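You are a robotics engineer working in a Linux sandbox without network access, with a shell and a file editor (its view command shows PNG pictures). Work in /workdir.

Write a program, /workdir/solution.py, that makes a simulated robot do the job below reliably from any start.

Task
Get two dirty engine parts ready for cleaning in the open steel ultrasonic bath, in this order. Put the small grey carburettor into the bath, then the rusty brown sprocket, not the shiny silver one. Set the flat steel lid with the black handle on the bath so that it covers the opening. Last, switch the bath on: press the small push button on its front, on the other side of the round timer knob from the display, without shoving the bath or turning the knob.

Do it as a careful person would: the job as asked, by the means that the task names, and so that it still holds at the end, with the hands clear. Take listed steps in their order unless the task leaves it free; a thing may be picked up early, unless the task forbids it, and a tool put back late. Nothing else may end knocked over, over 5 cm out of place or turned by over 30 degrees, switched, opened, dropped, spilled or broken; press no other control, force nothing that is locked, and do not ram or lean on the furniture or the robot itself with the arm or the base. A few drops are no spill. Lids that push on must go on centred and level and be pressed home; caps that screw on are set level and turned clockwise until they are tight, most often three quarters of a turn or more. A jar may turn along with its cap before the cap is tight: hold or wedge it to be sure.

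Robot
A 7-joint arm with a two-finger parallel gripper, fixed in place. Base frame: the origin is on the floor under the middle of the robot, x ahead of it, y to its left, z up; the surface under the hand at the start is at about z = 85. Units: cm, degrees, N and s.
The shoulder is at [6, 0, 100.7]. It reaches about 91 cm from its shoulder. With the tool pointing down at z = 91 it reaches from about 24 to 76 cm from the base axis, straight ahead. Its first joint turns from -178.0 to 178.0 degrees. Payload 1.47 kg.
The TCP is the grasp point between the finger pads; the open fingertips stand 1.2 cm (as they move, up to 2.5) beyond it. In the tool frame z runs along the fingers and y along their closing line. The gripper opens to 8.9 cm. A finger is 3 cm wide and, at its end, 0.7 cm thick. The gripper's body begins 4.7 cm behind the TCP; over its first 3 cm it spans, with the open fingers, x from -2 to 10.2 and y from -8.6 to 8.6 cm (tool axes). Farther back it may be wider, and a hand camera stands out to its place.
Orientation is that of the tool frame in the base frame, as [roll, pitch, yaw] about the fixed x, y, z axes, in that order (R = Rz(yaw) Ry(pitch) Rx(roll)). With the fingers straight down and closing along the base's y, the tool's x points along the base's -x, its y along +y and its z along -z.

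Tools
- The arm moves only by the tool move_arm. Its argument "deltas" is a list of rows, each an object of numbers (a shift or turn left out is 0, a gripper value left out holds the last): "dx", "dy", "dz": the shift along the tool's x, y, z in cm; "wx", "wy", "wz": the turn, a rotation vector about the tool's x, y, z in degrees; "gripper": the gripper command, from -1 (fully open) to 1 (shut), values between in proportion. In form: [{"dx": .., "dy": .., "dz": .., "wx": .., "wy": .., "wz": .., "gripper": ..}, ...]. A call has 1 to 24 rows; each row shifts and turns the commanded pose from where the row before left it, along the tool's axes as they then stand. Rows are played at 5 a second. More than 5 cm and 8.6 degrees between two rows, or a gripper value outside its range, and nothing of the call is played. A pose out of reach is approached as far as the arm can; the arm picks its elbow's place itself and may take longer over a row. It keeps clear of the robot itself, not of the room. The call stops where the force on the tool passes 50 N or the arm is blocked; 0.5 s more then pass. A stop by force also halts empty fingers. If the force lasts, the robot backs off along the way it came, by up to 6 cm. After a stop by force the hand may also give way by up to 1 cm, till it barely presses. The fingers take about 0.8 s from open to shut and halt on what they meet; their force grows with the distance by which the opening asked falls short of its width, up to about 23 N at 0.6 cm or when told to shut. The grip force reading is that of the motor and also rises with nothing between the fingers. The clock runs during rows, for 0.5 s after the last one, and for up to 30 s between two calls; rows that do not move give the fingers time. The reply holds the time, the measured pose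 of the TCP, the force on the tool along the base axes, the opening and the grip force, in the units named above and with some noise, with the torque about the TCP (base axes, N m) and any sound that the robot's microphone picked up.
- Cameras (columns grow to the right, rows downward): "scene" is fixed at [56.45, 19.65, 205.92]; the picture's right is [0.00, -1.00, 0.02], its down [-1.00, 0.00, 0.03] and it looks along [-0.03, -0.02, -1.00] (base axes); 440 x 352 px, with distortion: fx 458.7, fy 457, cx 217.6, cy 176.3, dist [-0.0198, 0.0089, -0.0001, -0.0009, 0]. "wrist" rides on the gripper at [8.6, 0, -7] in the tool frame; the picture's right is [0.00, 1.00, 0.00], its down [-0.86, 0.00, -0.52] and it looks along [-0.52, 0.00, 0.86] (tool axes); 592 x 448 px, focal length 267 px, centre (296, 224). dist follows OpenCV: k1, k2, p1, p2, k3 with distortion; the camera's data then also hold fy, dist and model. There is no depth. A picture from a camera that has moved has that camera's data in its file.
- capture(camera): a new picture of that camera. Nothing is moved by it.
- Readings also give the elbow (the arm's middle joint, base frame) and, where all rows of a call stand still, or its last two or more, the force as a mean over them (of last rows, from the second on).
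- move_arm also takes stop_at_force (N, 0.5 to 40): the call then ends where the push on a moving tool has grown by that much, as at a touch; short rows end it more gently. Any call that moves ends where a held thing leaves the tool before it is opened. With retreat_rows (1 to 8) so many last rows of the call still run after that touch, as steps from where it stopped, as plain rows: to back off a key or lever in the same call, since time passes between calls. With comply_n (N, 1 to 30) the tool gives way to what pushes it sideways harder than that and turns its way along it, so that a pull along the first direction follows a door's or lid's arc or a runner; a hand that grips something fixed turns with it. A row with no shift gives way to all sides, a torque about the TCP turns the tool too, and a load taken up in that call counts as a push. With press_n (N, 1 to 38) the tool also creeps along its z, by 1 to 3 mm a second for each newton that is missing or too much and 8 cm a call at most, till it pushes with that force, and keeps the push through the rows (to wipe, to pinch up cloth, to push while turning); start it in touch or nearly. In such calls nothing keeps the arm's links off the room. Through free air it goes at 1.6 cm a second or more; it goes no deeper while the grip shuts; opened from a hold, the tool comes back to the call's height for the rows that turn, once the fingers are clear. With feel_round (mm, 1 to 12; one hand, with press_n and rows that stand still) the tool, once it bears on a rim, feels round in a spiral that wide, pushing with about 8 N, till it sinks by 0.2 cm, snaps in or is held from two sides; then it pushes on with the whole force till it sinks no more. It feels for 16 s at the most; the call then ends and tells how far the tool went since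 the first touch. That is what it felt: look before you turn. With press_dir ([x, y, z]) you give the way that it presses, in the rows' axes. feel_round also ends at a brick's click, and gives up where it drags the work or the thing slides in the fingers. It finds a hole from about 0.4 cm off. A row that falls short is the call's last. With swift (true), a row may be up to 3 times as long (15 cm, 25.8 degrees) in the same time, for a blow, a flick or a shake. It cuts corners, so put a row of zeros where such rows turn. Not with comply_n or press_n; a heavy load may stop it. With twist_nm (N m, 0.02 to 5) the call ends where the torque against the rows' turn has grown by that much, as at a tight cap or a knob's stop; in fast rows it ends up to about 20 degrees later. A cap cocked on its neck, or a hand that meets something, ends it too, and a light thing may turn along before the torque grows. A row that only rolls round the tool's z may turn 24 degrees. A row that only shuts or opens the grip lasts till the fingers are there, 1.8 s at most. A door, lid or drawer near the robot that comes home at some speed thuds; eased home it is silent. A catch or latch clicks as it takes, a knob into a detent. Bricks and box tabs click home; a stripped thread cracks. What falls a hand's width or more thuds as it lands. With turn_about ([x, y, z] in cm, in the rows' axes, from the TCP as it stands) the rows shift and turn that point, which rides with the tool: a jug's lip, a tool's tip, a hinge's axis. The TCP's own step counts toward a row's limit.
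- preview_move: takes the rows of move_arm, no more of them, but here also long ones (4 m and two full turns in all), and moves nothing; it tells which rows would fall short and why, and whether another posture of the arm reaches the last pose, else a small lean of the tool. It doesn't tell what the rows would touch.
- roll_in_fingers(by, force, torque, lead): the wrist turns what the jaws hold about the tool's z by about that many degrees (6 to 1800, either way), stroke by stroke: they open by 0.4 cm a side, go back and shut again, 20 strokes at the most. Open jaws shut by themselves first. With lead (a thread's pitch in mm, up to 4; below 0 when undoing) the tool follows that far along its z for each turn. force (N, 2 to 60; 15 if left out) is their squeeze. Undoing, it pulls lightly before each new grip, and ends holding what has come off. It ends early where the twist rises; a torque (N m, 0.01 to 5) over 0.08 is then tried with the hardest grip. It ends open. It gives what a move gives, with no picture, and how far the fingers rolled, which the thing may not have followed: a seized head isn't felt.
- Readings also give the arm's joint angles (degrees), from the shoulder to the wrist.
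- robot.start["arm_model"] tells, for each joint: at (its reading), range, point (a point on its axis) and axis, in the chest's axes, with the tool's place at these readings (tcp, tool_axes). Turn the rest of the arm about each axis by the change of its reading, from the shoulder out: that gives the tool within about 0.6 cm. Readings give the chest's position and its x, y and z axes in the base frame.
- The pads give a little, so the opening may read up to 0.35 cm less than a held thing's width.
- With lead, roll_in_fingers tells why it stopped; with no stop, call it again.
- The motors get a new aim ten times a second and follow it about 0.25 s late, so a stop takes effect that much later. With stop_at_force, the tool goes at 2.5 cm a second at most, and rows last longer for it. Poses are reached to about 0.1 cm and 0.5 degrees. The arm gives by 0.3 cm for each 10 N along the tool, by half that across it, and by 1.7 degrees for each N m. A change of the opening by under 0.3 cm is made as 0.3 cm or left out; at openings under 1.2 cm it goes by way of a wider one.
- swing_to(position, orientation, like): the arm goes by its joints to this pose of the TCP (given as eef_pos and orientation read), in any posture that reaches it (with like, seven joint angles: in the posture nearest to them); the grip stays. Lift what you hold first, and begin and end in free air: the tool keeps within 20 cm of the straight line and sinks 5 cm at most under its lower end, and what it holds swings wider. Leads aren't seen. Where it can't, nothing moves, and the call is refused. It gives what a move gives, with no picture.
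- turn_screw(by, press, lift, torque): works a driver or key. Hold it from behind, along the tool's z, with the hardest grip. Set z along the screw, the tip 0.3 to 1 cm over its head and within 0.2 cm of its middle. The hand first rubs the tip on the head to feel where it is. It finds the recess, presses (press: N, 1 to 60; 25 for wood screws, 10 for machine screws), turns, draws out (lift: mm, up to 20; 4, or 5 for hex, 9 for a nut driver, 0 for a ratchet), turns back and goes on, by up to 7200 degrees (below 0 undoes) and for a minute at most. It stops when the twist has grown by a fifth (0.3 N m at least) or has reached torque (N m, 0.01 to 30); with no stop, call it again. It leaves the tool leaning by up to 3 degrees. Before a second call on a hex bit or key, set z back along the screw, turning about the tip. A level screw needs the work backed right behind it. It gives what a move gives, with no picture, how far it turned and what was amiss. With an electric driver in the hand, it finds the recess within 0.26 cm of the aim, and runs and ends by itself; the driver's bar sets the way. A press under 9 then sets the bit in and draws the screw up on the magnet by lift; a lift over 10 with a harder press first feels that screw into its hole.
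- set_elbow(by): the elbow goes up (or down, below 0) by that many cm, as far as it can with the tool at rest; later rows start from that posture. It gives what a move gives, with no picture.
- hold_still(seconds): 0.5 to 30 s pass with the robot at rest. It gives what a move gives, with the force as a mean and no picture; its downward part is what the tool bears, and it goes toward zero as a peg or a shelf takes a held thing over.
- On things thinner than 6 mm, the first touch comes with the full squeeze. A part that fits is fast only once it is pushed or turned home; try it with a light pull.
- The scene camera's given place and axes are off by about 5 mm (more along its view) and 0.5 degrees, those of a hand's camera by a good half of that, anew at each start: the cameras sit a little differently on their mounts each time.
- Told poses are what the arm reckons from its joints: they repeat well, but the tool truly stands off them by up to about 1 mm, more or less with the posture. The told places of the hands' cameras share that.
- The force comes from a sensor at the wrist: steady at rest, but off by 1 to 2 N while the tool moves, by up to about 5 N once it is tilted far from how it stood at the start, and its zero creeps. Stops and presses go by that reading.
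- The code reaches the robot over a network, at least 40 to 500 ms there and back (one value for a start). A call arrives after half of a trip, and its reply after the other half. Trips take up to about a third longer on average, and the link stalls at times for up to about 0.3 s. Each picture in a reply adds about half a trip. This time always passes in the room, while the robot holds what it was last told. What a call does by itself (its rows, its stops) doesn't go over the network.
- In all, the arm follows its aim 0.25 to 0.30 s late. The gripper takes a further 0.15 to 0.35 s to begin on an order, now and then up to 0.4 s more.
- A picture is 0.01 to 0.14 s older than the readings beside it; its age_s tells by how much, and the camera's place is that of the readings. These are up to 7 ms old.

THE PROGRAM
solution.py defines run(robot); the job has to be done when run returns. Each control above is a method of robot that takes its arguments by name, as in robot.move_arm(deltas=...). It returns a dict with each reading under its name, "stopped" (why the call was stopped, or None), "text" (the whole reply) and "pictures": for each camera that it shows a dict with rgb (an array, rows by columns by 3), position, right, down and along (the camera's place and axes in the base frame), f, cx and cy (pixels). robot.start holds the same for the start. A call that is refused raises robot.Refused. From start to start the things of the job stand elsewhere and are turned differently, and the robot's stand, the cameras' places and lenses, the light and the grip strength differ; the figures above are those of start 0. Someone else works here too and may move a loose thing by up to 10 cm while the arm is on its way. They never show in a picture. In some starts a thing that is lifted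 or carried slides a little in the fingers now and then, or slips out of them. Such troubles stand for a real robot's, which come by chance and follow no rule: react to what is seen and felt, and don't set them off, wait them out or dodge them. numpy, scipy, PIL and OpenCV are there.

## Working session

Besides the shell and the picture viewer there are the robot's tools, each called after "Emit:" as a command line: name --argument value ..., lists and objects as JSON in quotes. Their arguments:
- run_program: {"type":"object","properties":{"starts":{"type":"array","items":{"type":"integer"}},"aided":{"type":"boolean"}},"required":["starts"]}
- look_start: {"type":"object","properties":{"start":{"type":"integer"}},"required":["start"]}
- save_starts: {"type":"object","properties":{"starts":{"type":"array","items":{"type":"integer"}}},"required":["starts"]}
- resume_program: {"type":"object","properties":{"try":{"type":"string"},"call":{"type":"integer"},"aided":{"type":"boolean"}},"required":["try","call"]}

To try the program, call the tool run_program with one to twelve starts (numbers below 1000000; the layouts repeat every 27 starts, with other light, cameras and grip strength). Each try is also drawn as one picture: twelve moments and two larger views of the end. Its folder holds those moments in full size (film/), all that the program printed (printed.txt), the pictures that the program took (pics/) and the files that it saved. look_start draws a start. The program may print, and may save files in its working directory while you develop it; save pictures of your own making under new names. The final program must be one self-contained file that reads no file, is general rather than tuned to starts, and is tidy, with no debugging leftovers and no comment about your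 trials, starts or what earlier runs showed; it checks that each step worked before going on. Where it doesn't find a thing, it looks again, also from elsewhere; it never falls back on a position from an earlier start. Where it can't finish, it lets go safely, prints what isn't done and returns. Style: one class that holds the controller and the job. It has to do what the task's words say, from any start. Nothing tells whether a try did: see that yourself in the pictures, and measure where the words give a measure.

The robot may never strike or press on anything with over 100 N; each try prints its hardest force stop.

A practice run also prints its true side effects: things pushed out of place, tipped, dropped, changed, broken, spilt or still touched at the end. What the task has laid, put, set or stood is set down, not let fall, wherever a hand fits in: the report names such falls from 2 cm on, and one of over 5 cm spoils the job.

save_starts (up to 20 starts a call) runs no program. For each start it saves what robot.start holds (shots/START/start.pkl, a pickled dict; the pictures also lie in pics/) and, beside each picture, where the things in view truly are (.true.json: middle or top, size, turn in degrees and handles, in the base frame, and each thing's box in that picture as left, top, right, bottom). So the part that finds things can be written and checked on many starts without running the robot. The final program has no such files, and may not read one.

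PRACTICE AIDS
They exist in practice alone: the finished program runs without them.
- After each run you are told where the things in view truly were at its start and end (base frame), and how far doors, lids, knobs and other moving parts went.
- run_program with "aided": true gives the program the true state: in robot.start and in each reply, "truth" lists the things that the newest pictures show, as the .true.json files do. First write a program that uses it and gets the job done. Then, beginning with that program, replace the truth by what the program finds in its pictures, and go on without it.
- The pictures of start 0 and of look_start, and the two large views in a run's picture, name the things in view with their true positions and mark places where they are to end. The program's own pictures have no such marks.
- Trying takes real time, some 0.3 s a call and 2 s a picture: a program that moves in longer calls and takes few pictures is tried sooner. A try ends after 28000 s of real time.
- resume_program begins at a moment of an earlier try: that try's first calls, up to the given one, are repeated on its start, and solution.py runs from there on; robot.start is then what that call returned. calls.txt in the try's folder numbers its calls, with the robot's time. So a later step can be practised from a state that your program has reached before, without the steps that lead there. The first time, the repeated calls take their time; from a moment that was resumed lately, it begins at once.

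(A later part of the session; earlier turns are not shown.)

```bash
cd /workdir; cat src/a_head.py src/c_ctrl.py
```

```text
"""Load an ultrasonic bath with a carburettor and a sprocket, cover it and switch it on.

Lengths are in cm and angles in degrees, in the robot's base frame.

A pose of the tool is (x, y, z, heading, pitch, lean). With the last three at
zero the fingers point down and the hand camera stands toward +x. The heading
turns the hand about the vertical, the pitch tips the fingers toward the
camera's side and the lean tips them to its left, along their closing line.

A thing's place is the origin and the axes of its own frame. The bath's own x
runs to the right along its front and its y from the front to the back.
"""
import contextlib
import functools
import itertools
from collections import namedtuple

import cv2
import numpy as np
from scipy.optimize import least_squares
from scipy.spatial import ConvexHull
from scipy.spatial.transform import Rotation

# The arm and the hand.
ARM_SPAN = 64.7          # shoulder to wrist, all but stretched
WRIST_BACK = 24.7        # the wrist behind the TCP
WRIST_ASIDE = 7.6        # and beside the tool's axis
WRIST_GIRTH = 6.5
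FULL_OPENING = 8.9
EYE = np.array([8.6, 0.0, -7.0])

# The bench's top, and the things' measures from the middles of their feet.
BENCH = 85.0
RIM = 18.0
RIM_HALF = (13.5, 8.8)
TANK_HALF = (10.75, 6.0)
TANK_FLOOR = 6.0
KNOB_TO_BUTTON = 6.2
BUTTON_HEIGHT = 2.6
ALOFT = BENCH + RIM + 10               # from this height on the hand is free to swing
LID_HALF = (13.1, 8.4)
LID_TOP = 0.5
HANDLE = 2.65
HANDLE_WIDTH = 0.9
SPROCKET_RADIUS = 3.05
SPROCKET_TOP = 0.6
BULK = np.array([0.1, 0.0, -0.5])      # the carburettor's centre of mass, from the middle of its bore

Place = namedtuple('Place', 'origin frame')
# A picture without distortion, the mask of its usable pixels, and its camera's place and matrix.
View = namedtuple('View', 'rgb clear eye matrix')
# A way to take a thing: the tool's pose, the thing's width there and the opening to come in with.
Grasp = namedtuple('Grasp', 'merit pose width opening')
# A thing in the fingers: the tool's pose as it was taken, and its place and outline in the tool's frame.
Held = namedtuple('Held', 'name pose width place outline')


class Setback(Exception):
    """A step did not work out."""


class Shortfall(Setback):
    """The arm did not get to a pose, as with a joint at its limit."""


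# ---------------------------------------------------------------- geometry

def wrap(angle, period=360.0):
    return (angle + period / 2) % period - period / 2


def along(yaw):
    return np.array([np.cos(np.radians(yaw)), np.sin(np.radians(yaw)), 0.0])


def spin(yaw):
    return np.column_stack([along(yaw), along(yaw + 90), [0, 0, 1]])


def upright(point, yaw):
    return Place(np.array(point, float), spin(yaw))


def yaw_of(place):
    return np.degrees(np.arctan2(place.frame[1, 0], place.frame[0, 0]))


def tilt_of(place):
    return np.degrees(np.arccos(np.clip(place.frame[2, 2], -1, 1)))


def to_base(place, points):
    return np.asarray(points, float) @ place.frame.T + place.origin


def to_own(place, points):
    return (np.asarray(points, float) - place.origin) @ place.frame


def nudged(place, change):
    """A place shifted by three numbers and turned by the rotation vector after them."""
    return Place(place.origin + change[:3], cv2.Rodrigues(np.radians(change[3:6]))[0] @ place.frame)


def apart(point, other):
    """The distance between two points, seen from above."""
    return np.linalg.norm(np.asarray(point)[..., :2] - np.asarray(other)[..., :2], axis=-1)


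def axes(poses):
    """The tool's axes, as matrix columns, at one pose or at many."""
    poses = np.asarray(poses, float)
    angles = np.stack([180 + poses[..., 5], -poses[..., 4], poses[..., 3]], -1)
    return Rotation.from_euler('xyz', angles, degrees=True).as_matrix()


def tool_place(pose):
    return Place(pose[:3], axes(pose))


def angles_of(frame):
    """The heading, pitch and lean that give the tool these axes."""
    roll, pitch, yaw = Rotation.from_matrix(frame).as_euler('xyz', degrees=True)
    return yaw, -pitch, wrap(roll - 180)


def pose_at(point, heading, pitch=0.0, lean=0.0, tool_point=(0, 0, 0)):
    """The pose that brings a point of the tool's frame to a point of the room; also for many at once."""
    pose = np.stack(np.broadcast_arrays(*np.asarray(point, float).T, heading, pitch, lean), -1)
    pose[..., :3] -= axes(pose) @ np.asarray(tool_point, float)
    return pose


def shifted(pose, shift):
    return pose + np.r_[shift, 0, 0, 0]


def raised(pose, height):
    return shifted(pose, [0, 0, height])


def alike(pose, other, tolerance):
    """Whether two poses lie within so many cm of each other, and four times as many degrees."""
    return (np.linalg.norm(pose[:3] - other[:3]) < tolerance
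            and np.abs(wrap(pose[3:] - other[3:])).max() < 4 * tolerance)


def fingertip(opening):
    """How far the fingertips stand beyond the TCP; their links swing on an arc."""
    return np.sqrt(5.5 ** 2 - (opening / 2 - 0.9) ** 2) - 3.0


# ------------------------------------------------------------------ shapes

def lattice(*ranges):
    return np.array(list(itertools.product(*ranges)), float)


def span(start, end, pitch):
    return np.linspace(start, end, 2 + int(abs(end - start) / pitch))


def block(low, high, pitch=0.25):
    return lattice(*(span(start, end, pitch) for start, end in zip(low, high)))


def drum(axis, start, end, radius, shift=(0, 0, 0)):
    """Points on a cylinder along one of the axes."""
    points = [np.roll([run, *(size * along(angle)[:2])], axis) for run in span(start, end, 0.25)
              for size in (radius, radius / 2) for angle in range(0, 360, 12)]
    return np.array(points) + shift


def corners(points):
    return points[ConvexHull(points).vertices]


def rectangle(half, z):
    return np.array([(x * half[0], y * half[1], z) for x, y in [(1, 1), (-1, 1), (-1, -1), (1, -1), (1, 1)]])


def dashes(*lines, pitch=0.6):
    """Short pieces along polylines, as pairs of points, leaving out the corners."""
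    pieces = []
    for line in lines:
        for start, end in zip(line, line[1:]):
            points = np.linspace(start, end, 4 + int(np.linalg.norm(end - start) / pitch))[1:-1]
            pieces += zip(points, points[1:])
    return np.array(pieces)


# The things, in convex parts. The carburettor's origin is the middle of its bore.
PARTS = {
    'bath': [block(low, high, 30) for low, high in [
        ((-13.6, -8.9, 0), (13.6, 8.9, TANK_FLOOR)), ((2, -10.8, 1.9), (4.6, -8, 4.5)),     # body, knob
        ((-13.6, -8.9, 0), (-TANK_HALF[0], 8.9, RIM)), ((TANK_HALF[0], -8.9, 0), (13.6, 8.9, RIM)),
        ((-13.6, -8.9, 0), (13.6, -TANK_HALF[1], RIM)), ((-13.6, TANK_HALF[1], 0), (13.6, 8.9, RIM))]],
    'carburettor': [
        block((-2, -2, -3.85), (2, 2, -1.6)), block((-2.25, -2.25, -1.6), (2.25, 2.25, -1.3)),  # bowl
        drum(0, -2.3, 2.3, 1.4), drum(0, -3.55, -2.3, 1.78),                                    # bore, bell
        np.vstack([drum(0, 2.3, 2.9, size, (0, y, 0)) for y, size in [(0, 1.9), (2.4, 0.6), (-2.4, 0.6)]]),
        *(drum(0, 2.9, 3.55, 0.25, (0, y, 0)) for y in (2.4, -2.4)),                            # flange, studs
        drum(2, 0, 2.6, 1.2), drum(2, 2.6, 3.35, 1.4), drum(2, 3.35, 4.75, 0.38)],              # tower
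    'sprocket': [drum(2, 0, SPROCKET_TOP, SPROCKET_RADIUS)],
    'lid': [block((-LID_HALF[0], -LID_HALF[1], 0), (*LID_HALF, LID_TOP), 2.5),
            block((-4.5, -0.45, LID_TOP), (4.5, 0.45, 3.1), 10)]}
# The carburettor's two adjusting screws and its fuel pipe, which the fingers must keep off.
FITTINGS = np.vstack([drum(1, -2.4, -1.2, 0.45, (0.7, 0, 0.55)), drum(1, -2.35, -1.2, 0.4, (-0.8, 0, -0.3)),
                      drum(1, -2.9, -1.2, 0.25, (-0.15, 0, -0.8))])
CORNERS = {name: [corners(part) for part in parts] for name, parts in PARTS.items()}
BOXES = {name: [(part.min(0), part.max(0)) for part in parts] for name, parts in PARTS.items()}
OUTLINES = {'carburettor': corners(np.vstack(PARTS['carburettor']))[::2],
            'sprocket': drum(2, 0, 0.1, SPROCKET_RADIUS)[:30], 'lid': PARTS['lid'][0][::2]}

# Edges, each with its brighter side on the left.
RIM_EDGES = dashes(rectangle(RIM_HALF, RIM), rectangle(TANK_HALF, RIM)[::-1])
PLATE_EDGES = dashes(rectangle(LID_HALF, LID_TOP - 0.1))
HANDLE_EDGES = dashes(rectangle((4.4, HANDLE_WIDTH / 2), HANDLE)[::-1], pitch=0.25)


def rested(name, place, level):
    """A place raised or lowered until the thing rests on a level."""
    return Place(place.origin + [0, 0, level - to_base(place, OUTLINES[name])[:, 2].min()], place.frame)


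def finger_edges(opening):
    """The edges of the fingertips that the hand camera sees, in the tool's frame."""
    half, tip = opening / 2 + 0.1, fingertip(opening) - 0.035
    line = np.array([(1.35, half + 0.7, tip), (1.35, half, tip), (-1.64, half, tip), (-1.64, half, tip - 3)])
    return dashes(line[::-1], line * [1, -1, 1], pitch=0.15)


def hand_parts(opening):
    """Convex parts round what the hand camera sees of the hand, in the tool's frame."""
    half, tip = opening / 2, fingertip(opening)
    finger = np.vstack([lattice([-1.8, 1.8], [half - 0.25, half + 1.0], [tip + 0.25]),
                        lattice([-1.8, 1.8], [half - 0.25, half + 1.9], [tip - 3.7])])
    link = np.vstack([lattice([-1.2, 1.6], [half - 0.2, half + 2.4], [tip - 3.2]),
                      lattice([-1.2, 1.6], [1.5, 5.4 + 0.45 * opening], [-3.8 - 0.35 * opening])])
    return [finger, link, finger * [1, -1, 1], link * [1, -1, 1], lattice([-2.6, 2.6], [-5.5, 5.5], [-4.4, -6])]


@functools.lru_cache
def hand_outline(opening):
    """Points on the fingers, their links, the body, the housings and the flange, in the tool's frame."""
    half, tip = opening / 2, fingertip(opening)
    knuckle = [np.interp(opening, [0, 2.9, 6.2, 8.9], values)
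               for values in ([5.2, 6.5, 7.85, 8.7], [-3.7, -4.5, -5.7, -6.8])]
    side = [lattice([-1.55, -0.5, 0.5, 1.55], [half, half + 0.7], [tip]),
            lattice([-1.55, 1.55], [half + 1.3], tip - np.array([1, 2.5, 4.2])),
            *(lattice([-0.7, 0.7], [y], [z]) for y, z in np.linspace([half + 1.7, tip - 4.6], knuckle, 8))]
    parts = side + [points * [1, -1, 1] for points in side]
    for x, z in np.linspace([2.3, -4.8], [3.8, -15.6], 8):
        parts.append(lattice([-x, 0, x], [-5.1, -2, 2, 5.1], [z]))
    housings = [np.linspace([7.4, -7.9], [9.7, -6.6], 5), [[10.8, -8.6], [8.6, -9.9], [6, -10.6]],
                np.linspace([-5.42, -8.15], [-5.42, -12], 10), [[-4.2, -8.15]]]
    parts += [lattice([x], [-1.5, 1.5], [z]) for x, z in np.vstack(housings)]
    parts += [[5 * along(angle) + [0, 0, z] for angle in range(0, 360, 45)] for z in (-17, -21, -25)]
    return np.vstack(parts)


def pinches(body, fittings):
    """Firm ways to pinch a body, given as points in the tool's axes, as rows of (x, y, tip's z, width).

    In each the body is as thick right between the pads as it is wide, with its fittings, in all that they sweep.
    """
    cell, size = 0.25, 56

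    def flanks(points):
        cells = tuple(np.round(points[:, [0, 2]] / cell).astype(int).T + size // 2)
        sides = np.full((2, size, size), -20, np.float32)
        for side, sign in zip(sides, (1, -1)):
            np.maximum.at(side, cells, sign * points[:, 1])
        return np.array([cv2.morphologyEx(side, cv2.MORPH_CLOSE, np.ones((2, 2))) for side in sides])

    def swept(image, half, lead):
        """The most within `half` cm to each side, up to `lead` cm beyond the tip."""
        wide = np.maximum.accumulate(cv2.dilate(image, np.ones((1 + 2 * round(half / cell), 1))), axis=1)
        return wide[:, np.clip(np.arange(size) + round(lead / cell), 0, size - 1)]

    bare = flanks(body)
    left, right = np.maximum(bare, flanks(fittings))
    width = swept(left, 1.75, 0.25) + swept(right, 1.75, 0.25)
    firm = (swept(bare.sum(0), 1.0, -0.75) > np.maximum(width - 0.25, 1.5)) & (swept(left, 2.0, -4.5) < -10)
    middle = (swept(left, 1.75, 0.25) - swept(right, 1.75, 0.25)) / 2
    x, z = cell * (np.array(np.nonzero(firm)) - size // 2)
    return np.column_stack([x, middle[firm], z, width[firm]])


class BathJob:
    """The arm's controller, its eyes and the job."""

    def __init__(self, robot):
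        self.robot = robot
        self.shoulder = np.add(robot.start['chest position'], robot.start['arm_model']['point'][0])
        self.places = {}            # where each thing was last seen or put
        self.hints = {}             # for a thing whose place is not known, a point to look at first
        self.mount = np.zeros(3)    # how far the hand camera stands off its told place
        self.lookout = None         # the pose over the bath, and the view from it before the present step
        self.held = None            # the thing in the fingers
        self.exit = []              # the stations from the hand's work back into free air
        self.misses = []            # the poses of grasps that have failed
        self.retakes = 0            # how often a fallen part has been reached for in the tank
        self.read(robot.start)

    # ------------------------------------------------------- reach and room

    def bearing(self, point):
        """The direction of a point, seen from the shoulder."""
        offset = np.asarray(point)[..., :2] - self.shoulder[:2]
        return np.degrees(np.arctan2(offset[..., 1], offset[..., 0]))

    def wrist(self, poses):
        """The wrist's position and the last joint's angle, with the elbow up."""
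        frames = axes(poses)
        hub = poses[..., :3] - WRIST_BACK * frames[..., 2]
        inward = np.einsum('...i,...ij->...j', self.shoulder - hub, frames[..., :2])
        inward /= np.linalg.norm(inward, axis=-1, keepdims=True)
        wrist = hub + WRIST_ASIDE * np.einsum('...ij,...j->...i', frames[..., :2], inward)
        return wrist, np.degrees(np.arctan2(inward[..., 1], -inward[..., 0]))

    def slack(self, poses):
        """The reach to spare at each pose; below zero it is not reached."""
        wrist, roll = self.wrist(poses)
        stretch = np.linalg.norm(wrist - self.shoulder, axis=-1)
        return np.min([ARM_SPAN - stretch, stretch - 23, apart(wrist, self.shoulder) - 9,
                       (160 - np.abs(roll)) / 5], axis=0)

    def gaps(self, poses, opening=None, skip=None):
        """For each pose, the gaps between the known things and the points of the hand and its load."""
        poses = np.atleast_2d(poses)
        outline = hand_outline(round(self.opening if opening is None else opening, 1))
        if self.held:
            outline = np.vstack([outline, self.held.outline])
        points = outline @ axes(poses).transpose(0, 2, 1) + poses[:, None, :3]
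        points = np.concatenate([points, self.wrist(poses)[0][:, None]], axis=1)
        gaps = np.full(points.shape[:2], 99, np.float32)
        for name in self.places.keys() - {skip}:
            own = np.moveaxis(to_own(self.places[name], points), 2, 0).astype(np.float32, order='C')
            for low, high in np.float32(BOXES[name])[..., None, None]:
                beyond = np.maximum(low - own, own - high)
                outside = np.sqrt(np.sum(np.maximum(beyond, 0) ** 2, axis=0))
                gaps = np.minimum(gaps, outside + np.minimum(beyond.max(0), 0))
        gaps[:, -1] -= WRIST_GIRTH
        return gaps

    def clearance(self, poses, opening=None, skip=None):
        """The least of those gaps at each pose."""
        poses = np.atleast_2d(poses)
        batches = np.array_split(poses, 1 + len(poses) // 100)
        return np.concatenate([self.gaps(batch, opening, skip).min(1) for batch in batches if len(batch)] + [[]])

    def level_under(self, point, skip=None):
        """The height of the surface that a thing at this point rests on."""
        if 'bath' in self.places:
            own = np.abs(to_own(self.places['bath'], point[:3])[:2])
            if np.all(own < TANK_HALF):
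                return BENCH + TANK_FLOOR
            if np.all(own < RIM_HALF):
                return BENCH + RIM
        if 'lid' in self.places.keys() - {skip} and np.all(np.abs(to_own(self.places['lid'], point[:3])[:2]) < LID_HALF):
            return self.places['lid'].origin[2] + LID_TOP
        return BENCH

    def in_tank(self, point):
        return self.level_under(point) == BENCH + TANK_FLOOR and point[2] < BENCH + RIM - 1

    # ---------------------------------------------------------------- paths

    def path(self, stations, arc=False):
        """Closely spaced poses through the stations, straight or in arcs round the shoulder.

        The heading turns the way round that keeps the last joint off its limit.
        """
        stations = np.array(stations, float)
        bearings = self.bearing(stations)
        stations[:, 3] = bearings + wrap(stations[:, 3] - bearings)
        poses = [stations[:1]]
        for a, b in zip(stations, stations[1:]):
            count = 2 + int(max(np.linalg.norm(b[:3] - a[:3]) / 1.5, np.abs(b[3:] - a[3:]).max() / 4))
            leg = np.linspace(a, b, count)
            if arc:
                turn = np.radians(np.linspace(self.bearing(a), self.bearing(b), count))
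                radius = np.linspace(apart(a, self.shoulder), apart(b, self.shoulder), count)
                leg[:, :2] = self.shoulder[:2] + radius[:, None] * np.c_[np.cos(turn), np.sin(turn)]
            poses.append(leg[1:])
        return np.vstack(poses)

    def route(self, start, goal):
        """A free way between two poses: direct, or else by way of two higher ones."""
        needs = [(min(2.0, self.clearance(end)[0] - 0.15), min(0.4, self.slack(end) - 0.05)) for end in (start, goal)]

        def free(a, b, gap, spare):
            poses = self.path([a, b], arc=True)
            return self.slack(poses).min() >= spare and self.clearance(poses).min() >= gap

        def outlets(pose, gap, spare):
            sidesteps = [(0, 0), (-8, 0), *itertools.product([4, 9, 16, 26], [0, -45, 45, -85, 85])]
            for (distance, side), height in itertools.product(sidesteps, [0, 110, 116, 122]):
                via = shifted(pose, -distance * along(self.bearing(pose) + side))
                via[2] = max(pose[2], height)
                if height > pose[2] or height == 0:
                    yield via, functools.lru_cache(functools.partial(free, pose, via, gap, spare))

        loosest = np.min(needs, axis=0)
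        if free(start, goal, *loosest):
            return self.path([start, goal], arc=True)
        pairs = list(itertools.product(outlets(start, *needs[0]), outlets(goal, *needs[1])))
        ways = np.array([[start, first[0], last[0], goal] for first, last in pairs])
        lengths = np.linalg.norm(np.diff(ways[..., :3], axis=1), axis=2).sum(1)
        for index in np.argsort(lengths, kind='stable'):
            (first, first_free), (last, last_free) = pairs[index]
            if first_free() and last_free() and free(first, last, *loosest):
                return self.path(ways[index], arc=True)
        raise Setback('no free way for the arm')

    def way_out(self, pose, opening=None, skip=None, straight=3.0):
        """Stations from a pose up into free air: a straight leg, then always the roomiest step."""
        sunk = self.in_tank(pose)
        way = [pose, raised(pose, straight) if sunk else shifted(pose, -straight * axes(pose)[:, 2])]
        while sunk and self.slack(way[1]) < 0.1 and way[1][4] < pose[4] + straight:
            way[1][4] += 0.5
        steps = lattice([-0.5, 0, 0.5], [-0.5, 0, 0.5], [1.5], [0], [-3, 0, 3], [-2.5, 0, 2.5])
        effort = np.abs(steps) @ [0.05, 0.05, 0, 0, 0.02, 0.02]
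        top = BENCH + RIM + 5 if sunk else pose[2] + 5
        while way[-1][2] < top or self.clearance(way[-1], opening)[0] < 2.0:
            if len(way) > 20:
                raise Setback('no way up into free air')
            options = way[-1] + steps
            room = np.column_stack([self.gaps(options, opening, skip), self.slack(options), np.full(len(steps), 1.5)])
            way.append(options[np.argmin(0.1 * np.log(np.exp(-np.maximum(room, -5) / 0.1).sum(1)) + effort)])
        return np.array(way)

    # ----------------------------------------------------------- controller

    def read(self, reply):
        roll, pitch, yaw = reply['orientation']
        self.pose = np.array([*reply['eef_pos'], yaw, -pitch, wrap(roll - 180)])
        self.opening, self.joints = reply['width'], reply['joint angles']
        self.view = None
        self.reply = reply  # DEV
        return reply

    def play(self, poses, **options):
        """Play the rows that lead through some poses; tell why the call stopped, if it did."""
        frames = axes(poses)
        shifts = np.einsum('nij,ni->nj', frames[:-1], np.diff(poses[:, :3], axis=0))
        turns = Rotation.from_matrix(frames[:-1].transpose(0, 2, 1) @ frames[1:]).as_rotvec(degrees=True)
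        rows = [dict(zip(('dx', 'dy', 'dz', 'wx', 'wy', 'wz'), row)) for row in np.hstack([shifts, turns]).tolist()]
        stopped = self.read(self.robot.move_arm(deltas=rows, **options))['stopped']
        self.log('play', poses[-1], '->', self.pose, self.reply['wrist_force'], self.opening, np.round(self.reply['joint angles']), (stopped or '')[:60], self.reply.get('heard') or '', self.reply['time_s'])  # DEV
        if self.held and self.opening < self.held.width - 0.75:
            name, self.held = self.held.name, None
            self.hints[name] = self.pose[:3]
            raise Setback(f'the {name} slipped out of the fingers')
        return stopped

    def follow(self, poses, step=4.0, turn=8.0, **options):
        """Play a path, by at most `step` cm and `turn` degrees a row; tell why it stopped, if it did."""
        moves = np.diff(poses, axis=0)
        effort = np.r_[0, np.cumsum(1e-6 + np.maximum(
            np.linalg.norm(moves[:, :3], axis=1) / step, np.abs(moves[:, 3:]).sum(1) / turn))]
        easing = [0.25, 0.5, 0.75] if step > 1 else []
        pace = np.r_[easing, np.ones(int(max(0, np.ceil(effort[-1] - 2 * sum(easing))))), easing[::-1]]
        marks = np.r_[0, np.cumsum(pace)] / pace.sum() * effort[-1]
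        aims = np.column_stack([np.interp(marks, effort, column) for column in poses.T])
        for chunk in np.array_split(aims[1:], -(-len(pace) // 24)):
            start = self.pose + np.r_[0, 0, 0, 360 * np.round((chunk[0, 3] - self.pose[3]) / 360), 0, 0]
            stopped = self.play(np.vstack([start, chunk]), **options)
            if stopped:
                return stopped
            if not alike(self.pose, chunk[-1], 1.0):
                raise Shortfall('the arm fell short of its aim')
        return None

    def move(self, poses, **pace):
        """Follow a path on which nothing should be in the way."""
        stopped = self.follow(poses, **pace)
        if stopped:
            raise Setback('the arm was stopped: ' + stopped)

    def go(self, *stations, step=1.5):
        """Go straight through the stations."""
        self.move(self.path([self.pose, *stations]), step=step, turn=5.0)

    def travel(self, goal):
        """Go to a pose through free air. The empty arm untwists itself where it is aloft or gets stuck."""
        if alike(self.pose, goal, 0.3):
            return
        try:
            self.move(self.route(self.pose, goal), **(dict(step=3.0, turn=6.0) if self.held else {}))
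        except Shortfall:
            if self.held:
                raise
            aloft = shifted(self.pose, -3 * along(self.bearing(self.pose)) + [0, 0, max(0, ALOFT + 2 - self.pose[2])])
            self.travel_by_swing(aloft, goal)
        if not self.held and self.pose[2] > ALOFT and abs(self.joints[2]) > 20:
            self.swing(goal)

    def travel_by_swing(self, aloft, goal):
        with contextlib.suppress(Shortfall):
            self.move(self.route(self.pose, aloft))
        if self.pose[2] > ALOFT - 4:
            self.swing(aloft)
        self.move(self.route(self.pose, goal))

    def feel(self, *stations, force=3.0, step=0.2):
        """Creep through the stations; tell whether a touch ended it."""
        return bool(self.follow(self.path([self.pose, *stations]), step=step, turn=1.5, stop_at_force=force))

    def leave(self):
        """Back out into free air, from the nearest point of the way out."""
        if len(self.exit):
            way = self.path(self.exit)
            nearest = np.argmin(np.linalg.norm(way[:, :3] - self.pose[:3], axis=1))
            if nearest + 1 < len(way):
                self.go(*way[nearest + 1:])
            self.exit = []

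    def swing(self, pose):
        """Go to a pose by the joints, into the posture with the elbow upright; tell whether the arm could."""
        wrist, roll = self.wrist(pose)
        like = [float(self.bearing(wrist)), 0, 0, 80, 0, 80, float(-roll)]
        orientation = [float(wrap(180 + pose[5])), float(-pose[4]), float(wrap(pose[3]))]
        try:
            self.read(self.robot.swing_to(position=pose[:3].tolist(), orientation=orientation, like=like))
        except self.robot.Refused:
            self.log('swing refused', pose)  # DEV
            return False
        self.log('swing', pose, self.pose, self.reply['joint angles'], self.reply['stopped'])  # DEV
        return True

    def set_opening(self, opening):
        opening = np.clip(opening, 0, FULL_OPENING)
        if abs(opening - self.opening) > 0.15:
            self.read(self.robot.move_arm(deltas=[{'gripper': float(1 - 2 * opening / FULL_OPENING)}]))
            self.log('opening', opening, self.opening, self.reply['gripper_force'], self.reply['wrist_force'], self.pose)  # DEV

    def grip(self, name, width):
        """Shut the fingers on a thing and check its width."""
        asked = max(0.0, width - 1.4)
        self.set_opening(asked)
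        if not max(asked + 0.35, width - 0.9) < self.opening < width + 0.7:
            raise Setback(f'the fingers did not get the {name}')
        place, tool = self.places.pop(name), tool_place(self.pose)
        self.held = Held(name, self.pose, self.opening, Place(to_own(tool, place.origin), tool.frame.T @ place.frame),
                         to_own(tool, to_base(place, OUTLINES[name])))

    def release(self):
        """Let go of what has been set down, and back out."""
        held, tool = self.held, tool_place(self.pose)
        self.held = None
        self.set_opening(held.width + (2.0 if held.name == 'lid' else 1.0))
        self.places[held.name] = Place(to_base(tool, held.place.origin), tool.frame @ held.place.frame)
        self.exit = self.way_out(self.pose, skip=held.name)
        self.leave()

    def log(self, *a):  # DEV
        with np.printoptions(precision=2, suppress=True, linewidth=250), open('log.txt', 'a') as f:  # DEV
            print(*[round(float(x), 2) if isinstance(x, (float, np.floating)) else x for x in a], file=f)  # DEV
```

```bash
cd /workdir; cat src/d_eyes.py; cat solution.py | tail -40
```

```text
    # ----------------------------------------------------------------- eyes

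    def look(self):
        """What the hand camera sees from here."""
        if self.view is None:
            picture = self.robot.capture(camera='wrist')['pictures']['wrist']
            self.keep(picture)  # DEV
            self.view = undistorted(picture)
        return without(remounted(self.view, self.mount), tool_place(self.pose), hand_parts(self.opening))

    def keep(self, picture):  # DEV
        import pickle, sys  # DEV
        self.n = getattr(self, 'n', 0) + 1  # DEV
        tag = sys._getframe(2).f_code.co_name + '_' + sys._getframe(3).f_code.co_name  # DEV
        pickle.dump((dict(picture), self.pose, self.opening, dict(mount=self.mount, places={k: tuple(v) for k, v in self.places.items()})), open(f'p{self.n:02d}_{tag}.pkl', 'wb'))  # DEV
        self.log('pic', self.n, tag)  # DEV
    # DEV
    def overview(self, picture):
        """A picture of the scene camera, without the hand."""
        return without(undistorted(picture), tool_place(self.pose), [lattice([-6, 11], [-9, 9], [-16, 2])])

    def look_pose(self, point, distance, side=0.0):
        """A free pose from which the hand camera looks down on a point, turned to one side if asked."""
        farther, pitch, turn = lattice([0, 5, 10], [20, 30, 10, 40, 0, 50], [0, 30, -30]).T
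        poses = pose_at(point, self.bearing(point) + side + turn, pitch - 20 * (side != 0), 0, EYE)
        poses[:, :3] -= axes(poses) @ [-0.4, 0, 0.92] * (distance + farther)[:, None]
        free = (self.slack(poses) > 0.5) & (self.clearance(poses, FULL_OPENING) > 2.5)
        return poses[np.argmax(free)] if free.any() else None

    def look_from(self, pose):
        self.travel(pose)
        self.set_opening(FULL_OPENING)
        return self.look()

    def unhidden(self, view, level):
        """A view without what the bath hides of a level."""
        if 'bath' in self.places and level < BENCH + RIM:
            return without(view, self.places['bath'], CORNERS['bath'])
        return view

    def spot(self, name, view):
        """Likely places of a thing in a view, within reach and out of the tank, the likeliest first."""
        if name == 'bath':
            found = spot_outlines(view, [RIM_EDGES], BENCH)
        else:
            search = (functools.partial(spot_blobs, name) if name in BLOBS else
                      lambda seen, level: spot_outlines(seen, [PLATE_EDGES, HANDLE_EDGES], level))
            found = search(self.unhidden(view, BENCH), BENCH)
            if 'bath' in self.places:
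                found += [(score, place) for score, place in search(view, BENCH + RIM)
                          if np.all(np.abs(to_own(self.places['bath'], place.origin)[:2]) < np.add(RIM_HALF, 0.5))
                          and (name == 'lid' or self.level_under(place.origin) != BENCH + TANK_FLOOR)]
        found.sort(key=lambda sighting: -sighting[0])
        self.log('spot', name, [(round(float(s), 2), p.origin.round(1).tolist()) for s, p in found[:4]])  # DEV
        return [place for _, place in found if 20 < apart(place.origin, self.shoulder) < 88]

    def clues(self, name):
        """Points where a thing may be: where it was, then what shows from ever more sides."""
        if name in self.places:
            yield self.places.pop(name).origin
        if name in self.hints:
            yield self.hints.pop(name)
        ahead = self.bearing(self.places['bath'].origin) if 'bath' in self.places else 0.0
        bearings = np.unique(np.clip(ahead + np.array([-55, -20, 20, 55]), -75, 75))
        for bearing, pitch in itertools.product(sorted(bearings, key=lambda angle: abs(angle - ahead)), [32, 8]):
            view = self.look_from(pose_at(self.shoulder + 44 * along(bearing) + [0, 0, 20], bearing, pitch))
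            yield from (place.origin for place in self.spot(name, view)[:2])
        view = self.overview(self.robot.capture(camera='scene')['pictures']['scene'])
        yield from (place.origin for place in self.spot(name, view)[:3])

    def find(self, name):
        """Look down on each clue, and on what shows near it, until a thing's place has been measured."""
        measure = {'bath': self.measure_bath, 'lid': self.measure_lid}.get(name, functools.partial(self.measure_part, name))
        visited = []
        for clue in self.clues(name):
            points = [clue]
            for point in points:
                pose = self.pose_over(name, point)
                if pose is None or any(apart(point, other) < 3.5 for other in visited):
                    continue
                visited.append(point)
                seen = self.spot(name, self.look_from(pose))[:3]
                here = [guess for guess in seen if apart(guess.origin, point) < 4]
                place = measure(here[0]) if here else None
                if place:
                    self.log('FOUND', name, place.origin, yaw_of(place), tilt_of(place))  # DEV
                    self.places[name] = place
                    return
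                points += [guess.origin for guess in seen if apart(guess.origin, clue) < 22 and len(points) < 5]
        raise Setback(f'the {name} is not to be seen')

    def pose_over(self, name, point):
        """A pose for a close look at a thing that may be at a point."""
        if name == 'bath':
            return self.look_pose([*(point - 2 * along(self.bearing(point)))[:2], BENCH + RIM], 24)
        if self.level_under(point) > BENCH + 2:
            return self.look_pose([*point[:2], BENCH + RIM + 2], 22)
        return self.look_pose([*point[:2], BENCH + 2], 27)

    def measure_bath(self, guess):
        """Fit the bath, with its front toward the robot, and with it the hand camera's mounting."""
        if to_own(guess, self.shoulder)[1] > 0:
            guess = upright(guess.origin, yaw_of(guess) + 180)
        view = self.look()
        bath, error = fit_bath(view, guess, to_base(tool_place(self.pose), finger_edges(self.opening)))
        share = edge_share(remounted(view, error), bath, RIM_EDGES)
        self.log('bath', share, error)  # DEV
        if share < 0.7:
            return None
        self.mount = self.mount + error
        self.lookout = self.pose, self.look()
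        return bath

    def measure_lid(self, guess):
        view = self.unhidden(self.look(), guess.origin[2])
        lid = fit_lid(view, guess, [0, 1, 5])
        shares = [edge_share(view, lid, edges, 0.25) for edges in (PLATE_EDGES, HANDLE_EDGES)]
        self.log('lid', np.array(shares))  # DEV
        return lid if min(shares) > 0.3 and sum(shares) > 0.9 else None

    def measure_part(self, name, guess):
        """Fit a small part to its silhouettes; the carburettor needs them from several sides."""
        level = BENCH + RIM if guess.origin[2] > BENCH + RIM - 1 else self.level_under([*guess.origin[:2], 0])
        level = BENCH if level == BENCH + TANK_FLOOR else level
        guess = rested(name, guess, level)
        cuts = [cut_out(name, self.unhidden(self.look(), level), guess.origin)]
        if name == 'sprocket':
            score, place = fit_masks(name, guess, cuts, level, [0, 1])
        else:
            score, place = fit_carburettor(guess, cuts, level)
            for side in (70, -70):
                pose = self.look_pose(guess.origin, 26, side)
                if score > 0.65 and pose is not None and (len(cuts) < 2 or score < 0.86 or tilt_of(place) > 1):
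                    self.log('part', name, score, place.origin, tilt_of(place))  # DEV
                    cuts.append(cut_out(name, self.unhidden(self.look_from(pose), level), guess.origin))
                    score, place = fit_carburettor(guess, cuts, level)
        self.log('part', name, score, place.origin, tilt_of(place))  # DEV
        return place if score > 0.74 else None

    def check_bath(self):
        """Go over the bath, note any small shift of it, and give the view."""
        view = self.look_from(self.lookout[0])
        bath = fit_bath(view, self.places['bath'])[0]
        if edge_share(view, bath, RIM_EDGES) > 0.8:
            self.places['bath'] = bath
        return view

    def find_in_tank(self, name):
        """Tell whether a part has come into the tank during this step, and note its place."""
        view = news_in_tank(self.check_bath(), self.lookout[1], self.places['bath'])
        floor = BENCH + TANK_FLOOR
        found = [(score, place) for score, place in spot_blobs(name, view, floor) if self.in_tank(place.origin)]
        self.log('tank', name, [(round(float(s), 2), p.origin.round(1).tolist()) for s, p in found])  # DEV
        if not found:
            return False
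        guess = max(found, key=lambda sighting: sighting[0])[1]
        cuts = [cut_out(name, view, guess.origin)]
        fit = fit_masks(name, guess, cuts, floor, [0, 1]) if name == 'sprocket' else fit_carburettor(guess, cuts, floor)
        self.log('IN TANK', name, fit[0], fit[1].origin, to_own(self.places['bath'], fit[1].origin), tilt_of(fit[1]))  # DEV
        bath, place = self.places['bath'], fit[1]
        outline = to_own(bath, to_base(place, OUTLINES[name]))[:, :2]
        excess = np.maximum(outline.max(0) - TANK_HALF, 0) + np.minimum(outline.min(0) + TANK_HALF, 0)
        self.places[name] = Place(place.origin - bath.frame[:, :2] @ excess, place.frame)
        return True

    def confirm(self, name):
        """Check with a fresh look that a thing still is where it was measured."""
        place = self.places[name]
        if self.in_tank(place.origin):
            return
        view = self.unhidden(self.look(), place.origin[2] + 1)
        if name == 'lid':
            score = max(edge_share(view, place, edges, 0.6) for edges in (PLATE_EDGES, HANDLE_EDGES))
        else:
            score = overlap(name, place, [cut_out(name, view, place.origin)])
        self.log('confirm', name, score)  # DEV
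        if score < 0.55:
            raise Setback(f'the {name} is no longer where it was')

        self.set_opening(FULL_OPENING)

    def run(self):
        steps = [('put the carburettor into the bath', self.load, 'carburettor'),
                 ('put the sprocket into the bath', self.load, 'sprocket'),
                 ('set the lid on the bath', self.cover),
                 ('switch the bath on', self.switch_on)]
        self.survey()
        for index, (_, step, *arguments) in enumerate(steps):
            trouble = self.attempt(self.find, 'bath', tries=2) if step != self.switch_on else None
            trouble = trouble or self.attempt(step, *arguments)
            if trouble:
                print(f'Not done, as {trouble}:', '; '.join(task for task, *_ in steps[index:]))
                break
        self.attempt(self.withdraw, tries=3)


def run(robot):
    BathJob(robot).run()


def run(robot):
    import pickle
    first = pickle.load(open('/workdir/shots/0/start.pkl', 'rb'))
    for key in ('chest position', 'arm_model'):
        robot.start.setdefault(key, first[key])
    job = BathJob(robot)
    state = pickle.load(open('/workdir/runs/027_start7/p04_look_from_check_bath.pkl', 'rb'))[3]
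    job.mount, job.places = state['mount'], {k: Place(*v) for k, v in state['places'].items()}
    pic, pose, opening, _ = pickle.load(open('/workdir/runs/024_start7/p07_look_from_close_in.pkl', 'rb'))
    job.lookout = pose, without(remounted(undistorted(pic), job.mount), tool_place(pose), hand_parts(opening))
    job.find_in_tank('sprocket'); b=job.places['bath']
    for pitch, y in ((18, 2.3), (20, 2.7), (17, 2.7)):
        pose = pose_at(to_base(b, [1.4, y, 6.15]), yaw_of(b)+90, pitch, 0, (-1.55, 0, fingertip(6.1)))
        way = job.way_out(pose, 7.4, 'sprocket', 2.0); job.set_opening(7.4); job.travel(way[-1]); job.exit = way
        job.go(*way[-2:0:-1], step=1)
        for dz in (1.0, 0.6, 0.3, 0.15, 0, -0.15, -0.3, -0.45):
            job.go(raised(pose, dz), step=0.3); f = robot.hold_still(seconds=0.5); print(pitch, dz, round(job.pose[2]-pose[2],2), f['wrist_force'], f['wrist_torque'], job.clearance(job.pose, skip='sprocket').round(2))
            if np.linalg.norm(f['wrist_force']) > 8: break
        job.leave()
```

```bash
cd /workdir; cat src/e_job.py
```

```text
    # --------------------------------------------------------------- grasps

    def far_end(self):
        """The sign of the bath's own x at the end that is farther from the robot."""
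        return 1.0 if to_own(self.places['bath'], self.shoulder)[0] < 0 else -1.0

    def least_tilt(self, poses, tilts):
        """Of poses with ever more tilt, the tilt of the first that the arm reaches."""
        reached = self.slack(poses) > 0.3
        if not reached.any():
            raise Setback('the bath is out of reach')
        return tilts[np.argmax(reached)]

    def carburettor_grasps(self, place):
        """Pinches near its centre of mass, high and narrow, with about the pitch that the tank asks for."""
        bath, end, tilts = self.places['bath'], self.far_end(), np.arange(12.0, 48)
        inside = to_base(bath, [6 * end, -1.2, TANK_FLOOR + 6])
        least = self.least_tilt(pose_at(inside, yaw_of(bath) + 90, tilts, -6 * end, (0, 0, 2.4)), tilts)
        bulk = to_base(place, BULK)
        body, fittings = (to_base(place, points) - bulk for points in (np.vstack(PARTS['carburettor']), FITTINGS))
        sunk = self.in_tank(bulk)
        turns = [-24, -12, 0, 12, 24] if sunk else range(0, 360, 15)
        for turn, extra, lean in itertools.product(turns, [0, 6, 14, -6, -12], [0, -8, 8] if sunk else [0]):
            angles = yaw_of(bath) + 90 + turn, least + extra, lean
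            frame = axes([0, 0, 0, *angles])
            x, y, z, width = pinches(body @ frame, fittings @ frame).T
            tips = np.column_stack([x, y, z]) @ frame.T
            height = tips[:, 2] - body[:, 2].min()
            lever = np.linalg.norm((tips - frame[:, 2])[:, :2], axis=1)
            merit = (np.minimum(height, 4.5) - 0.6 * np.maximum(height - 4.5, 0) - 2 * lever - 0.8 * width
                     - max(0.1 * extra, -0.3 * extra) - 1.5 * abs(frame[:, 1] @ place.frame[:, 0]) * (tilt_of(place) < 10))
            merit[(height < 1.2) | (width > 5.2)] = -np.inf
            for index in np.argsort(-merit)[:12:4]:
                if np.isfinite(merit[index]):
                    pose = pose_at(bulk + tips[index], *angles, (0, 0, fingertip(width[index])))
                    yield Grasp(3 * merit[index], pose, width[index], width[index] + 1.9)

    def sprocket_grasps(self, place):
        """Across its teeth, as upright as the room allows, with the fingers' near corners just over what it lies on."""
        width, sunk = 2 * SPROCKET_RADIUS, self.in_tank(place.origin)
        if sunk:
            choices = lattice(yaw_of(self.places['bath']) + np.arange(82, 99, 4), range(17, 24), [0.7, 0.45, 0.2, 0, -0.2])
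        else:
            choices = lattice(self.bearing(place.origin) + np.arange(-150, 151, 15), range(0, 31, 6), [0.7])
        for heading, pitch, overhang in choices:
            corner = place.origin - overhang * along(heading) + [0, 0, 0.15 if sunk else 0.5]
            pose = pose_at(corner, heading, pitch, 0, (-1.55, 0, fingertip(width)))
            merit = 3 * overhang - (0.1 if sunk else 0.8) * pitch - abs(wrap(heading - self.bearing(corner))) / 60
            yield Grasp(merit, pose, width, width + (1.3 if sunk else 1.7))

    def lid_grasps(self, place):
        """By the handle's middle, leaning about it as far as the arm must to reach over the bath."""
        bath, tilts = self.places['bath'], np.arange(10.0, 45)
        pinch = (0, 0, fingertip(HANDLE_WIDTH) - 1.0)
        over = to_base(bath, [0, 0, RIM + HANDLE + 2.5])
        least = self.least_tilt(pose_at(over, yaw_of(bath), 0, tilts, pinch), tilts)
        for side, sign, extra in itertools.product([0, 180], [1, -1], [0, 4, 8]):
            frame = place.frame @ axes([0, 0, 0, side, 0, sign * (least + extra)])
            yield Grasp(-0.2 * extra, pose_at(to_base(place, [0, 0, HANDLE]), *angles_of(frame), pinch), HANDLE_WIDTH, 3.0)

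    def best_grasp(self, name, place):
        """The best grasp of a thing at a place that the arm reaches with room round the hand, if there is one."""
        offers = {'carburettor': self.carburettor_grasps, 'sprocket': self.sprocket_grasps, 'lid': self.lid_grasps}
        sunk = self.in_tank(place.origin)
        best, best_score = None, -np.inf
        for grasp in sorted(offers[name](place), key=lambda grasp: -grasp.merit):
            if grasp.merit + 9 < best_score:
                break
            back = [0, 0, 0.5] if sunk else -4 * axes(grasp.pose)[:, 2]
            poses = np.array([grasp.pose, shifted(grasp.pose, back)])
            slack, gap = self.slack(poses).min(), self.clearance(poses, grasp.opening, skip=name).min()
            score = (grasp.merit + min(slack, 3) + 3 * min(gap, 2)
                     - 6 * sum(alike(grasp.pose, miss, 2.0) for miss in self.misses))
            if slack > 0 and gap > (0.03 if sunk else 0.35) and score > best_score:
                best, best_score = grasp._replace(merit=score), score
        self.log('grasp', name, best, best_score)  # DEV
        return best

    def take(self, name):
        """Take a thing that has just been measured, and lift it into free air."""
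        grasp = self.best_grasp(name, self.places[name])
        if grasp is None:
            raise Setback(f'there is no way to grasp the {name}')
        sunk = self.in_tank(self.places[name].origin)
        way = self.way_out(grasp.pose, grasp.opening, skip=name, straight=2.0 if sunk else 4.0)
        self.set_opening(grasp.opening)
        self.travel(way[-1])
        self.exit = way
        self.confirm(name)
        if self.feel(*way[-2::-1], force=4, step=0.25 if sunk else 0.45) and not alike(self.pose, grasp.pose, 0.3):
            self.misses.append(grasp.pose)
            raise Setback(f'the fingers met something on their way to the {name}')
        self.confirm(name)
        if name == 'sprocket' and not sunk:
            if not self.feel(raised(grasp.pose, -2.0), force=2.5, step=0.12):
                raise Setback('the fingers did not find what the sprocket lies on')
            self.go(raised(self.pose, fingertip(grasp.width) - fingertip(grasp.opening)))
        try:
            self.grip(name, grasp.width)
        except Setback:
            self.misses.append(grasp.pose)
            self.set_opening(grasp.opening)
            raise
        self.exit = self.way_out(self.pose, straight=2.0)
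        self.leave()

    def put_back(self):
        """Set the held thing down where it was taken."""
        way = self.way_out(self.held.pose, straight=2.0)
        self.travel(way[-1])
        self.exit = way
        self.feel(*way[-2::-1], raised(way[0], -1.0), force=3, step=0.25)
        self.release()

    # -------------------------------------------------------------- the job

    def berth(self):
        """The pose in the tank that brings the held part nearest to the floor, level and with room round it.

        The carburettor goes to the far end, which leaves the rest of the floor to the sprocket.
        """
        bath, held = self.places['bath'], self.held
        liking = self.far_end() * (1.5 if held.name == 'carburettor' else -0.1)
        options = []
        for turn, pitch, lean in lattice([0, -12, 12], np.arange(12, 34, 1.5), [0, -7, 7, -14, 14]):
            angles = yaw_of(bath) + 90 + turn, pitch, lean
            frame = axes([0, 0, 0, *angles])
            load = held.outline @ frame.T @ bath.frame
            low, high = -np.array(TANK_HALF) + 0.15 - load.min(0)[:2], np.array(TANK_HALF) - 0.15 - load.max(0)[:2]
            x, y, lift = lattice(np.linspace(low[0], high[0], 21), np.linspace(low[1], high[1], 5), np.arange(0.5, 4.6, 0.2)).T
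            poses = pose_at(to_base(bath, np.column_stack([x, y, TANK_FLOOR + lift - load[:, 2].min()])), *angles)
            tilt = tilt_of(Place(0, frame @ axes(held.pose).T @ spin(0)))
            cost = 6 * lift + 0.2 * tilt + 0.03 * abs(turn) + 0.3 * y * (held.name == 'carburettor') - liking * x
            options.append(np.column_stack([cost, poses])[self.slack(poses) > 0.15])
        options = np.vstack(options)
        options = options[np.argsort(options[:, 0])]
        best, best_cost = None, np.inf
        for batch in np.array_split(options, 1 + len(options) // 300):
            if not len(batch) or batch[0, 0] > best_cost:
                break
            gap = self.clearance(batch[:, 1:], held.width + 1.0)
            cost = np.where(gap > 0.03, batch[:, 0] + 8 * np.maximum(0.45 - gap, 0), np.inf)
            if cost.min() < best_cost:
                best, best_cost = batch[np.argmin(cost), 1:], cost.min()
        if best is None:
            raise Setback(f'there is no room in the tank for the {held.name}')
        return best

    def load_extent(self, pose):
        """The held part's lowest and highest own coordinates in the bath's frame, at a pose."""
        load = to_own(self.places['bath'], to_base(tool_place(pose), self.held.outline))
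        return load.min(0), load.max(0)

    def set_in_tank(self):
        """Lower the held part until it meets the tank's floor, and let go."""
        berth = self.berth()
        back = self.places['bath'].frame[:, 1]
        way = self.way_out(berth, straight=1.0)
        self.log('berth', berth, to_own(self.places['bath'], berth[:3]), self.load_extent(berth), self.clearance(way), self.slack(way))  # DEV
        self.travel(way[-1])
        self.exit = way
        halt = min(3, len(way) - 1)
        if self.feel(*way[:halt - 1:-1], force=4, step=0.5):
            raise Setback(f'the {self.held.name} or the hand met the bath')
        if TANK_HALF[1] - self.load_extent(berth)[1][1] < 0.3:      # so near the back wall, go by touch
            edge = max(self.held.outline, key=lambda point: back @ axes(berth) @ point)
            beside = pose_at(to_base(tool_place(berth), edge) + [0, 0, 3], *berth[3:] + [0, 4, 0], edge)
            touched = self.feel(shifted(beside, -0.5 * back), shifted(beside, 0.7 * back), force=2, step=0.12)
            error = ((self.pose - beside)[:3] @ back - 0.15) * touched
            self.log('wall', touched, error)  # DEV
            berth, way = shifted(berth, error * back), [shifted(berth, error * back)]
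            self.go(shifted(beside, error * back), step=0.3)
        floor = raised(berth, TANK_FLOOR - self.load_extent(berth)[0][2])
        self.feel(*way[halt - 1::-1], raised(floor, -0.8), force=3, step=0.15)
        self.log('down', self.pose - floor)  # DEV
        if self.pose[2] - floor[2] > min(berth[2] - floor[2] + 1.8, 4.2):
            raise Setback(f'the {self.held.name} did not get down into the tank')
        self.release()

    def rake(self, goal):
        """Draw the sprocket toward a point of the tank's floor, under the shut fingertips; tell whether they can."""
        bath = self.places['bath']
        middle = to_own(bath, self.places['sprocket'].origin) + [0, 0, SPROCKET_TOP]
        spots = lattice(np.arange(-2, 2.1), np.arange(-2.5, 2.8, 0.2), [0])
        spots = spots[(apart(spots, [0, 0]) < 2.8) & (middle[1] + spots[:, 1] > 0)]
        strokes = np.tile([*(goal - middle)[:2], 0], (len(spots), 1))
        strokes[:, 1] = np.minimum(strokes[:, 1], TANK_HALF[1] - 3.15 - middle[1] - spots[:, 1])
        merit = 2 * strokes[:, 1] - 0.3 * apart(spots, 0.4 * strokes)
        index, turn, pitch, lean = lattice(np.flatnonzero(strokes[:, 1] > -0.5), [0, -8, 8], range(12, 24), [0, -8, 8]).T
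        index = index.astype(int)
        starts, ends = (pose_at(to_base(bath, middle + points[index]), yaw_of(bath) + 90 + turn, pitch, lean,
                                (-1.55, 0, fingertip(0))) for points in (spots, spots + strokes))
        room = np.minimum(self.slack(starts), self.slack(ends))
        for poses in (starts, ends, (starts + ends) / 2):
            room[room > 0] = np.minimum(room[room > 0], self.clearance(poses[room > 0], 0, skip='sprocket'))
        if not np.any(room > 0):
            return False
        best = np.argmax(np.where(room > 0, merit[index] + 4 * np.minimum(room, 0.3) - 0.03 * abs(lean), -np.inf))
        start, end = starts[best], ends[best]
        self.log('rake', middle, goal, spots[index[best]], strokes[index[best]], start, room[best])  # DEV
        way = self.way_out(start, 0, skip='sprocket', straight=1.0)
        self.set_opening(0)
        self.travel(way[-1])
        self.exit = way
        if self.feel(*way[-2:0:-1], force=4, step=0.45):
            raise Setback('the fingers met something on their way to the sprocket')
        if self.feel(start, raised(start, -0.8), force=3, step=0.12):
            self.exit = self.way_out(end, 0, skip='sprocket', straight=1.5)
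            self.follow(self.path([self.pose, self.pose + end - start]), step=0.25, press_n=6,
                        press_dir=(-axes(start)[2]).tolist())
        self.leave()
        return True

    def bring_within_grasp(self, name):
        """Tell whether a part in the tank can be grasped there; the sprocket is raked to the back wall for it."""
        if name == 'sprocket':
            bath = self.places['bath']
            goals = lattice(np.arange(-3, 3.1, 0.75), [TANK_HALF[1] - SPROCKET_RADIUS], [TANK_FLOOR])
            merits = [grasp.merit if grasp else -np.inf for grasp in
                      (self.best_grasp(name, upright(to_base(bath, goal), 0)) for goal in goals)]
            for _ in range(6 * np.isfinite(max(merits))):
                grasp = self.best_grasp(name, self.places[name])
                if grasp and grasp.merit > max(merits) - 3 or not self.rake(goals[np.argmax(merits)]):
                    break
                self.find_in_tank(name)
        return self.best_grasp(name, self.places[name]) is not None

    def load(self, name):
        """Put a part into the bath. One that has fallen in is taken up again and set down, if it can be."""
        fallen = self.find_in_tank(name)
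        if not fallen:
            self.find(name)
        elif self.retakes < 4 and self.bring_within_grasp(name):
            self.retakes += 1
        else:
            print(f'The {name} is in the bath, but it fell in and could not be taken up again.')
            return
        self.take(name)
        if fallen and name == 'sprocket':
            self.put_back()
        else:
            self.set_in_tank()
        if not self.find_in_tank(name):
            raise Setback(f'the {name} is not in the tank')

    def cover(self):
        """Set the lid on the bath and check that it overlaps the opening all round."""
        self.check_bath()
        self.find('lid')
        self.take('lid')
        bath, held = self.places['bath'], self.held
        frames = [spin(yaw_of(bath) + side) @ held.place.frame.T for side in (0, 180)]
        seat = max((pose_at(to_base(bath, [0, 0, RIM]), *angles_of(frame), held.place.origin) for frame in frames),
                   key=self.slack)
        self.travel(raised(seat, 2.5))
        self.exit = np.array([seat, raised(seat, 2.5)])
        touched = self.feel(raised(seat, -1.5), force=3.5, step=0.15)
        self.log('seat', touched, self.pose - seat)  # DEV
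        if not touched:
            raise Setback('the lid did not meet the rim')
        self.release()
        self.check_bath()
        seen = [place for place in self.spot('lid', self.look()) if place.origin[2] > BENCH + RIM - 1]
        lid = self.measure_lid(seen[0]) if seen else None
        if lid is None:
            raise Setback('the lid does not show on the bath')
        self.places['lid'] = lid
        self.log('LID ON', to_own(bath, lid.origin), wrap(yaw_of(lid) - yaw_of(bath), 180))  # DEV
        if np.any(np.abs(to_own(lid, to_base(bath, rectangle(TANK_HALF, RIM)))[:, :2]) > np.subtract(LID_HALF, 1.0)):
            raise Setback('the lid does not cover the opening well')

    def switch_on(self):
        """Press the button with the shut fingers, unless the lamp over it is lit, and check that it is."""
        bath = self.places['bath']
        inward = bath.frame[:, 1]

        def pressing(button, short):
            pose = pose_at(to_base(bath, button), yaw_of(bath), 0, 48, (0, -0.7, fingertip(0)))
            return shifted(pose, -short * inward + [0, 0, max(0, 0.65 * (short - 1))])

        for x in (9.5, 5.0, 0.0, -6.0):
            button = find_button(self.look_from(pressing([x, -RIM_HALF[1], BUTTON_HEIGHT], 7.5)), bath)
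            if button is not None:
                break
        else:
            raise Setback('the button is not to be seen')
        self.log('button', button)  # DEV
        way = np.array([pressing(button, short) for short in (1, 7)])
        self.travel(way[1])
        if lamp_is_lit(self.look(), bath, button):
            return
        self.set_opening(0)
        self.exit = way
        if self.feel(way[0], force=4, step=0.45):
            raise Setback('the fingers met something before the button')
        depths = np.r_[np.linspace(0, 1.9, 23), 1.3, 0.7]
        self.play(np.array([shifted(self.pose, depth * inward) for depth in depths]), stop_at_force=6, retreat_rows=2)
        self.leave()
        if not lamp_is_lit(self.look(), bath, button):
            raise Setback('the lamp has not come on')

    def survey(self):
        """Note roughly where the things are, and bring the arm into its working posture."""
        view = self.overview(self.robot.start['pictures']['scene'])
        for name in ('bath', 'lid', 'carburettor', 'sprocket'):
            for place in self.spot(name, view)[:1]:
                self.places[name] = place
        for limit in (60, 30, 0):
            bearing = np.clip(self.bearing(self.pose), -limit, limit)
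            if self.swing(pose_at(self.shoulder + 36 * along(bearing) + [0, 0, 26], bearing)):
                break

    def recover(self):
        """Get back into free air with empty fingers."""
        self.leave()
        if self.held:
            self.put_back()

    def attempt(self, step, *arguments, tries=7):
        """Try a step until it has worked; give the last setback if it never does."""
        trouble = None
        for _ in range(tries):
            try:
                self.recover()
                step(*arguments)
                return None
            except (Setback, self.robot.Refused) as setback:
                trouble = setback
                self.log('SETBACK', setback)  # DEV
                print(self.reply['time_s'], setback)  # DEV
        return trouble

    def withdraw(self):
        """Take the open hand clear of everything."""
        bearing = np.clip(self.bearing(self.pose), -60, 60)
        self.travel(pose_at(self.shoulder + 40 * along(bearing) + [0, 0, 18], bearing))
        self.set_opening(FULL_OPENING)

    def run(self):
        steps = [('put the carburettor into the bath', self.load, 'carburettor'),
                 ('put the sprocket into the bath', self.load, 'sprocket'),
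                 ('set the lid on the bath', self.cover),
                 ('switch the bath on', self.switch_on)]
        self.survey()
        for index, (_, step, *arguments) in enumerate(steps):
            trouble = self.attempt(self.find, 'bath', tries=2) if step != self.switch_on else None
            trouble = trouble or self.attempt(step, *arguments)
            if trouble:
                print(f'Not done, as {trouble}:', '; '.join(task for task, *_ in steps[index:]))
                break
        self.attempt(self.withdraw, tries=3)


def run(robot):
    BathJob(robot).run()
```

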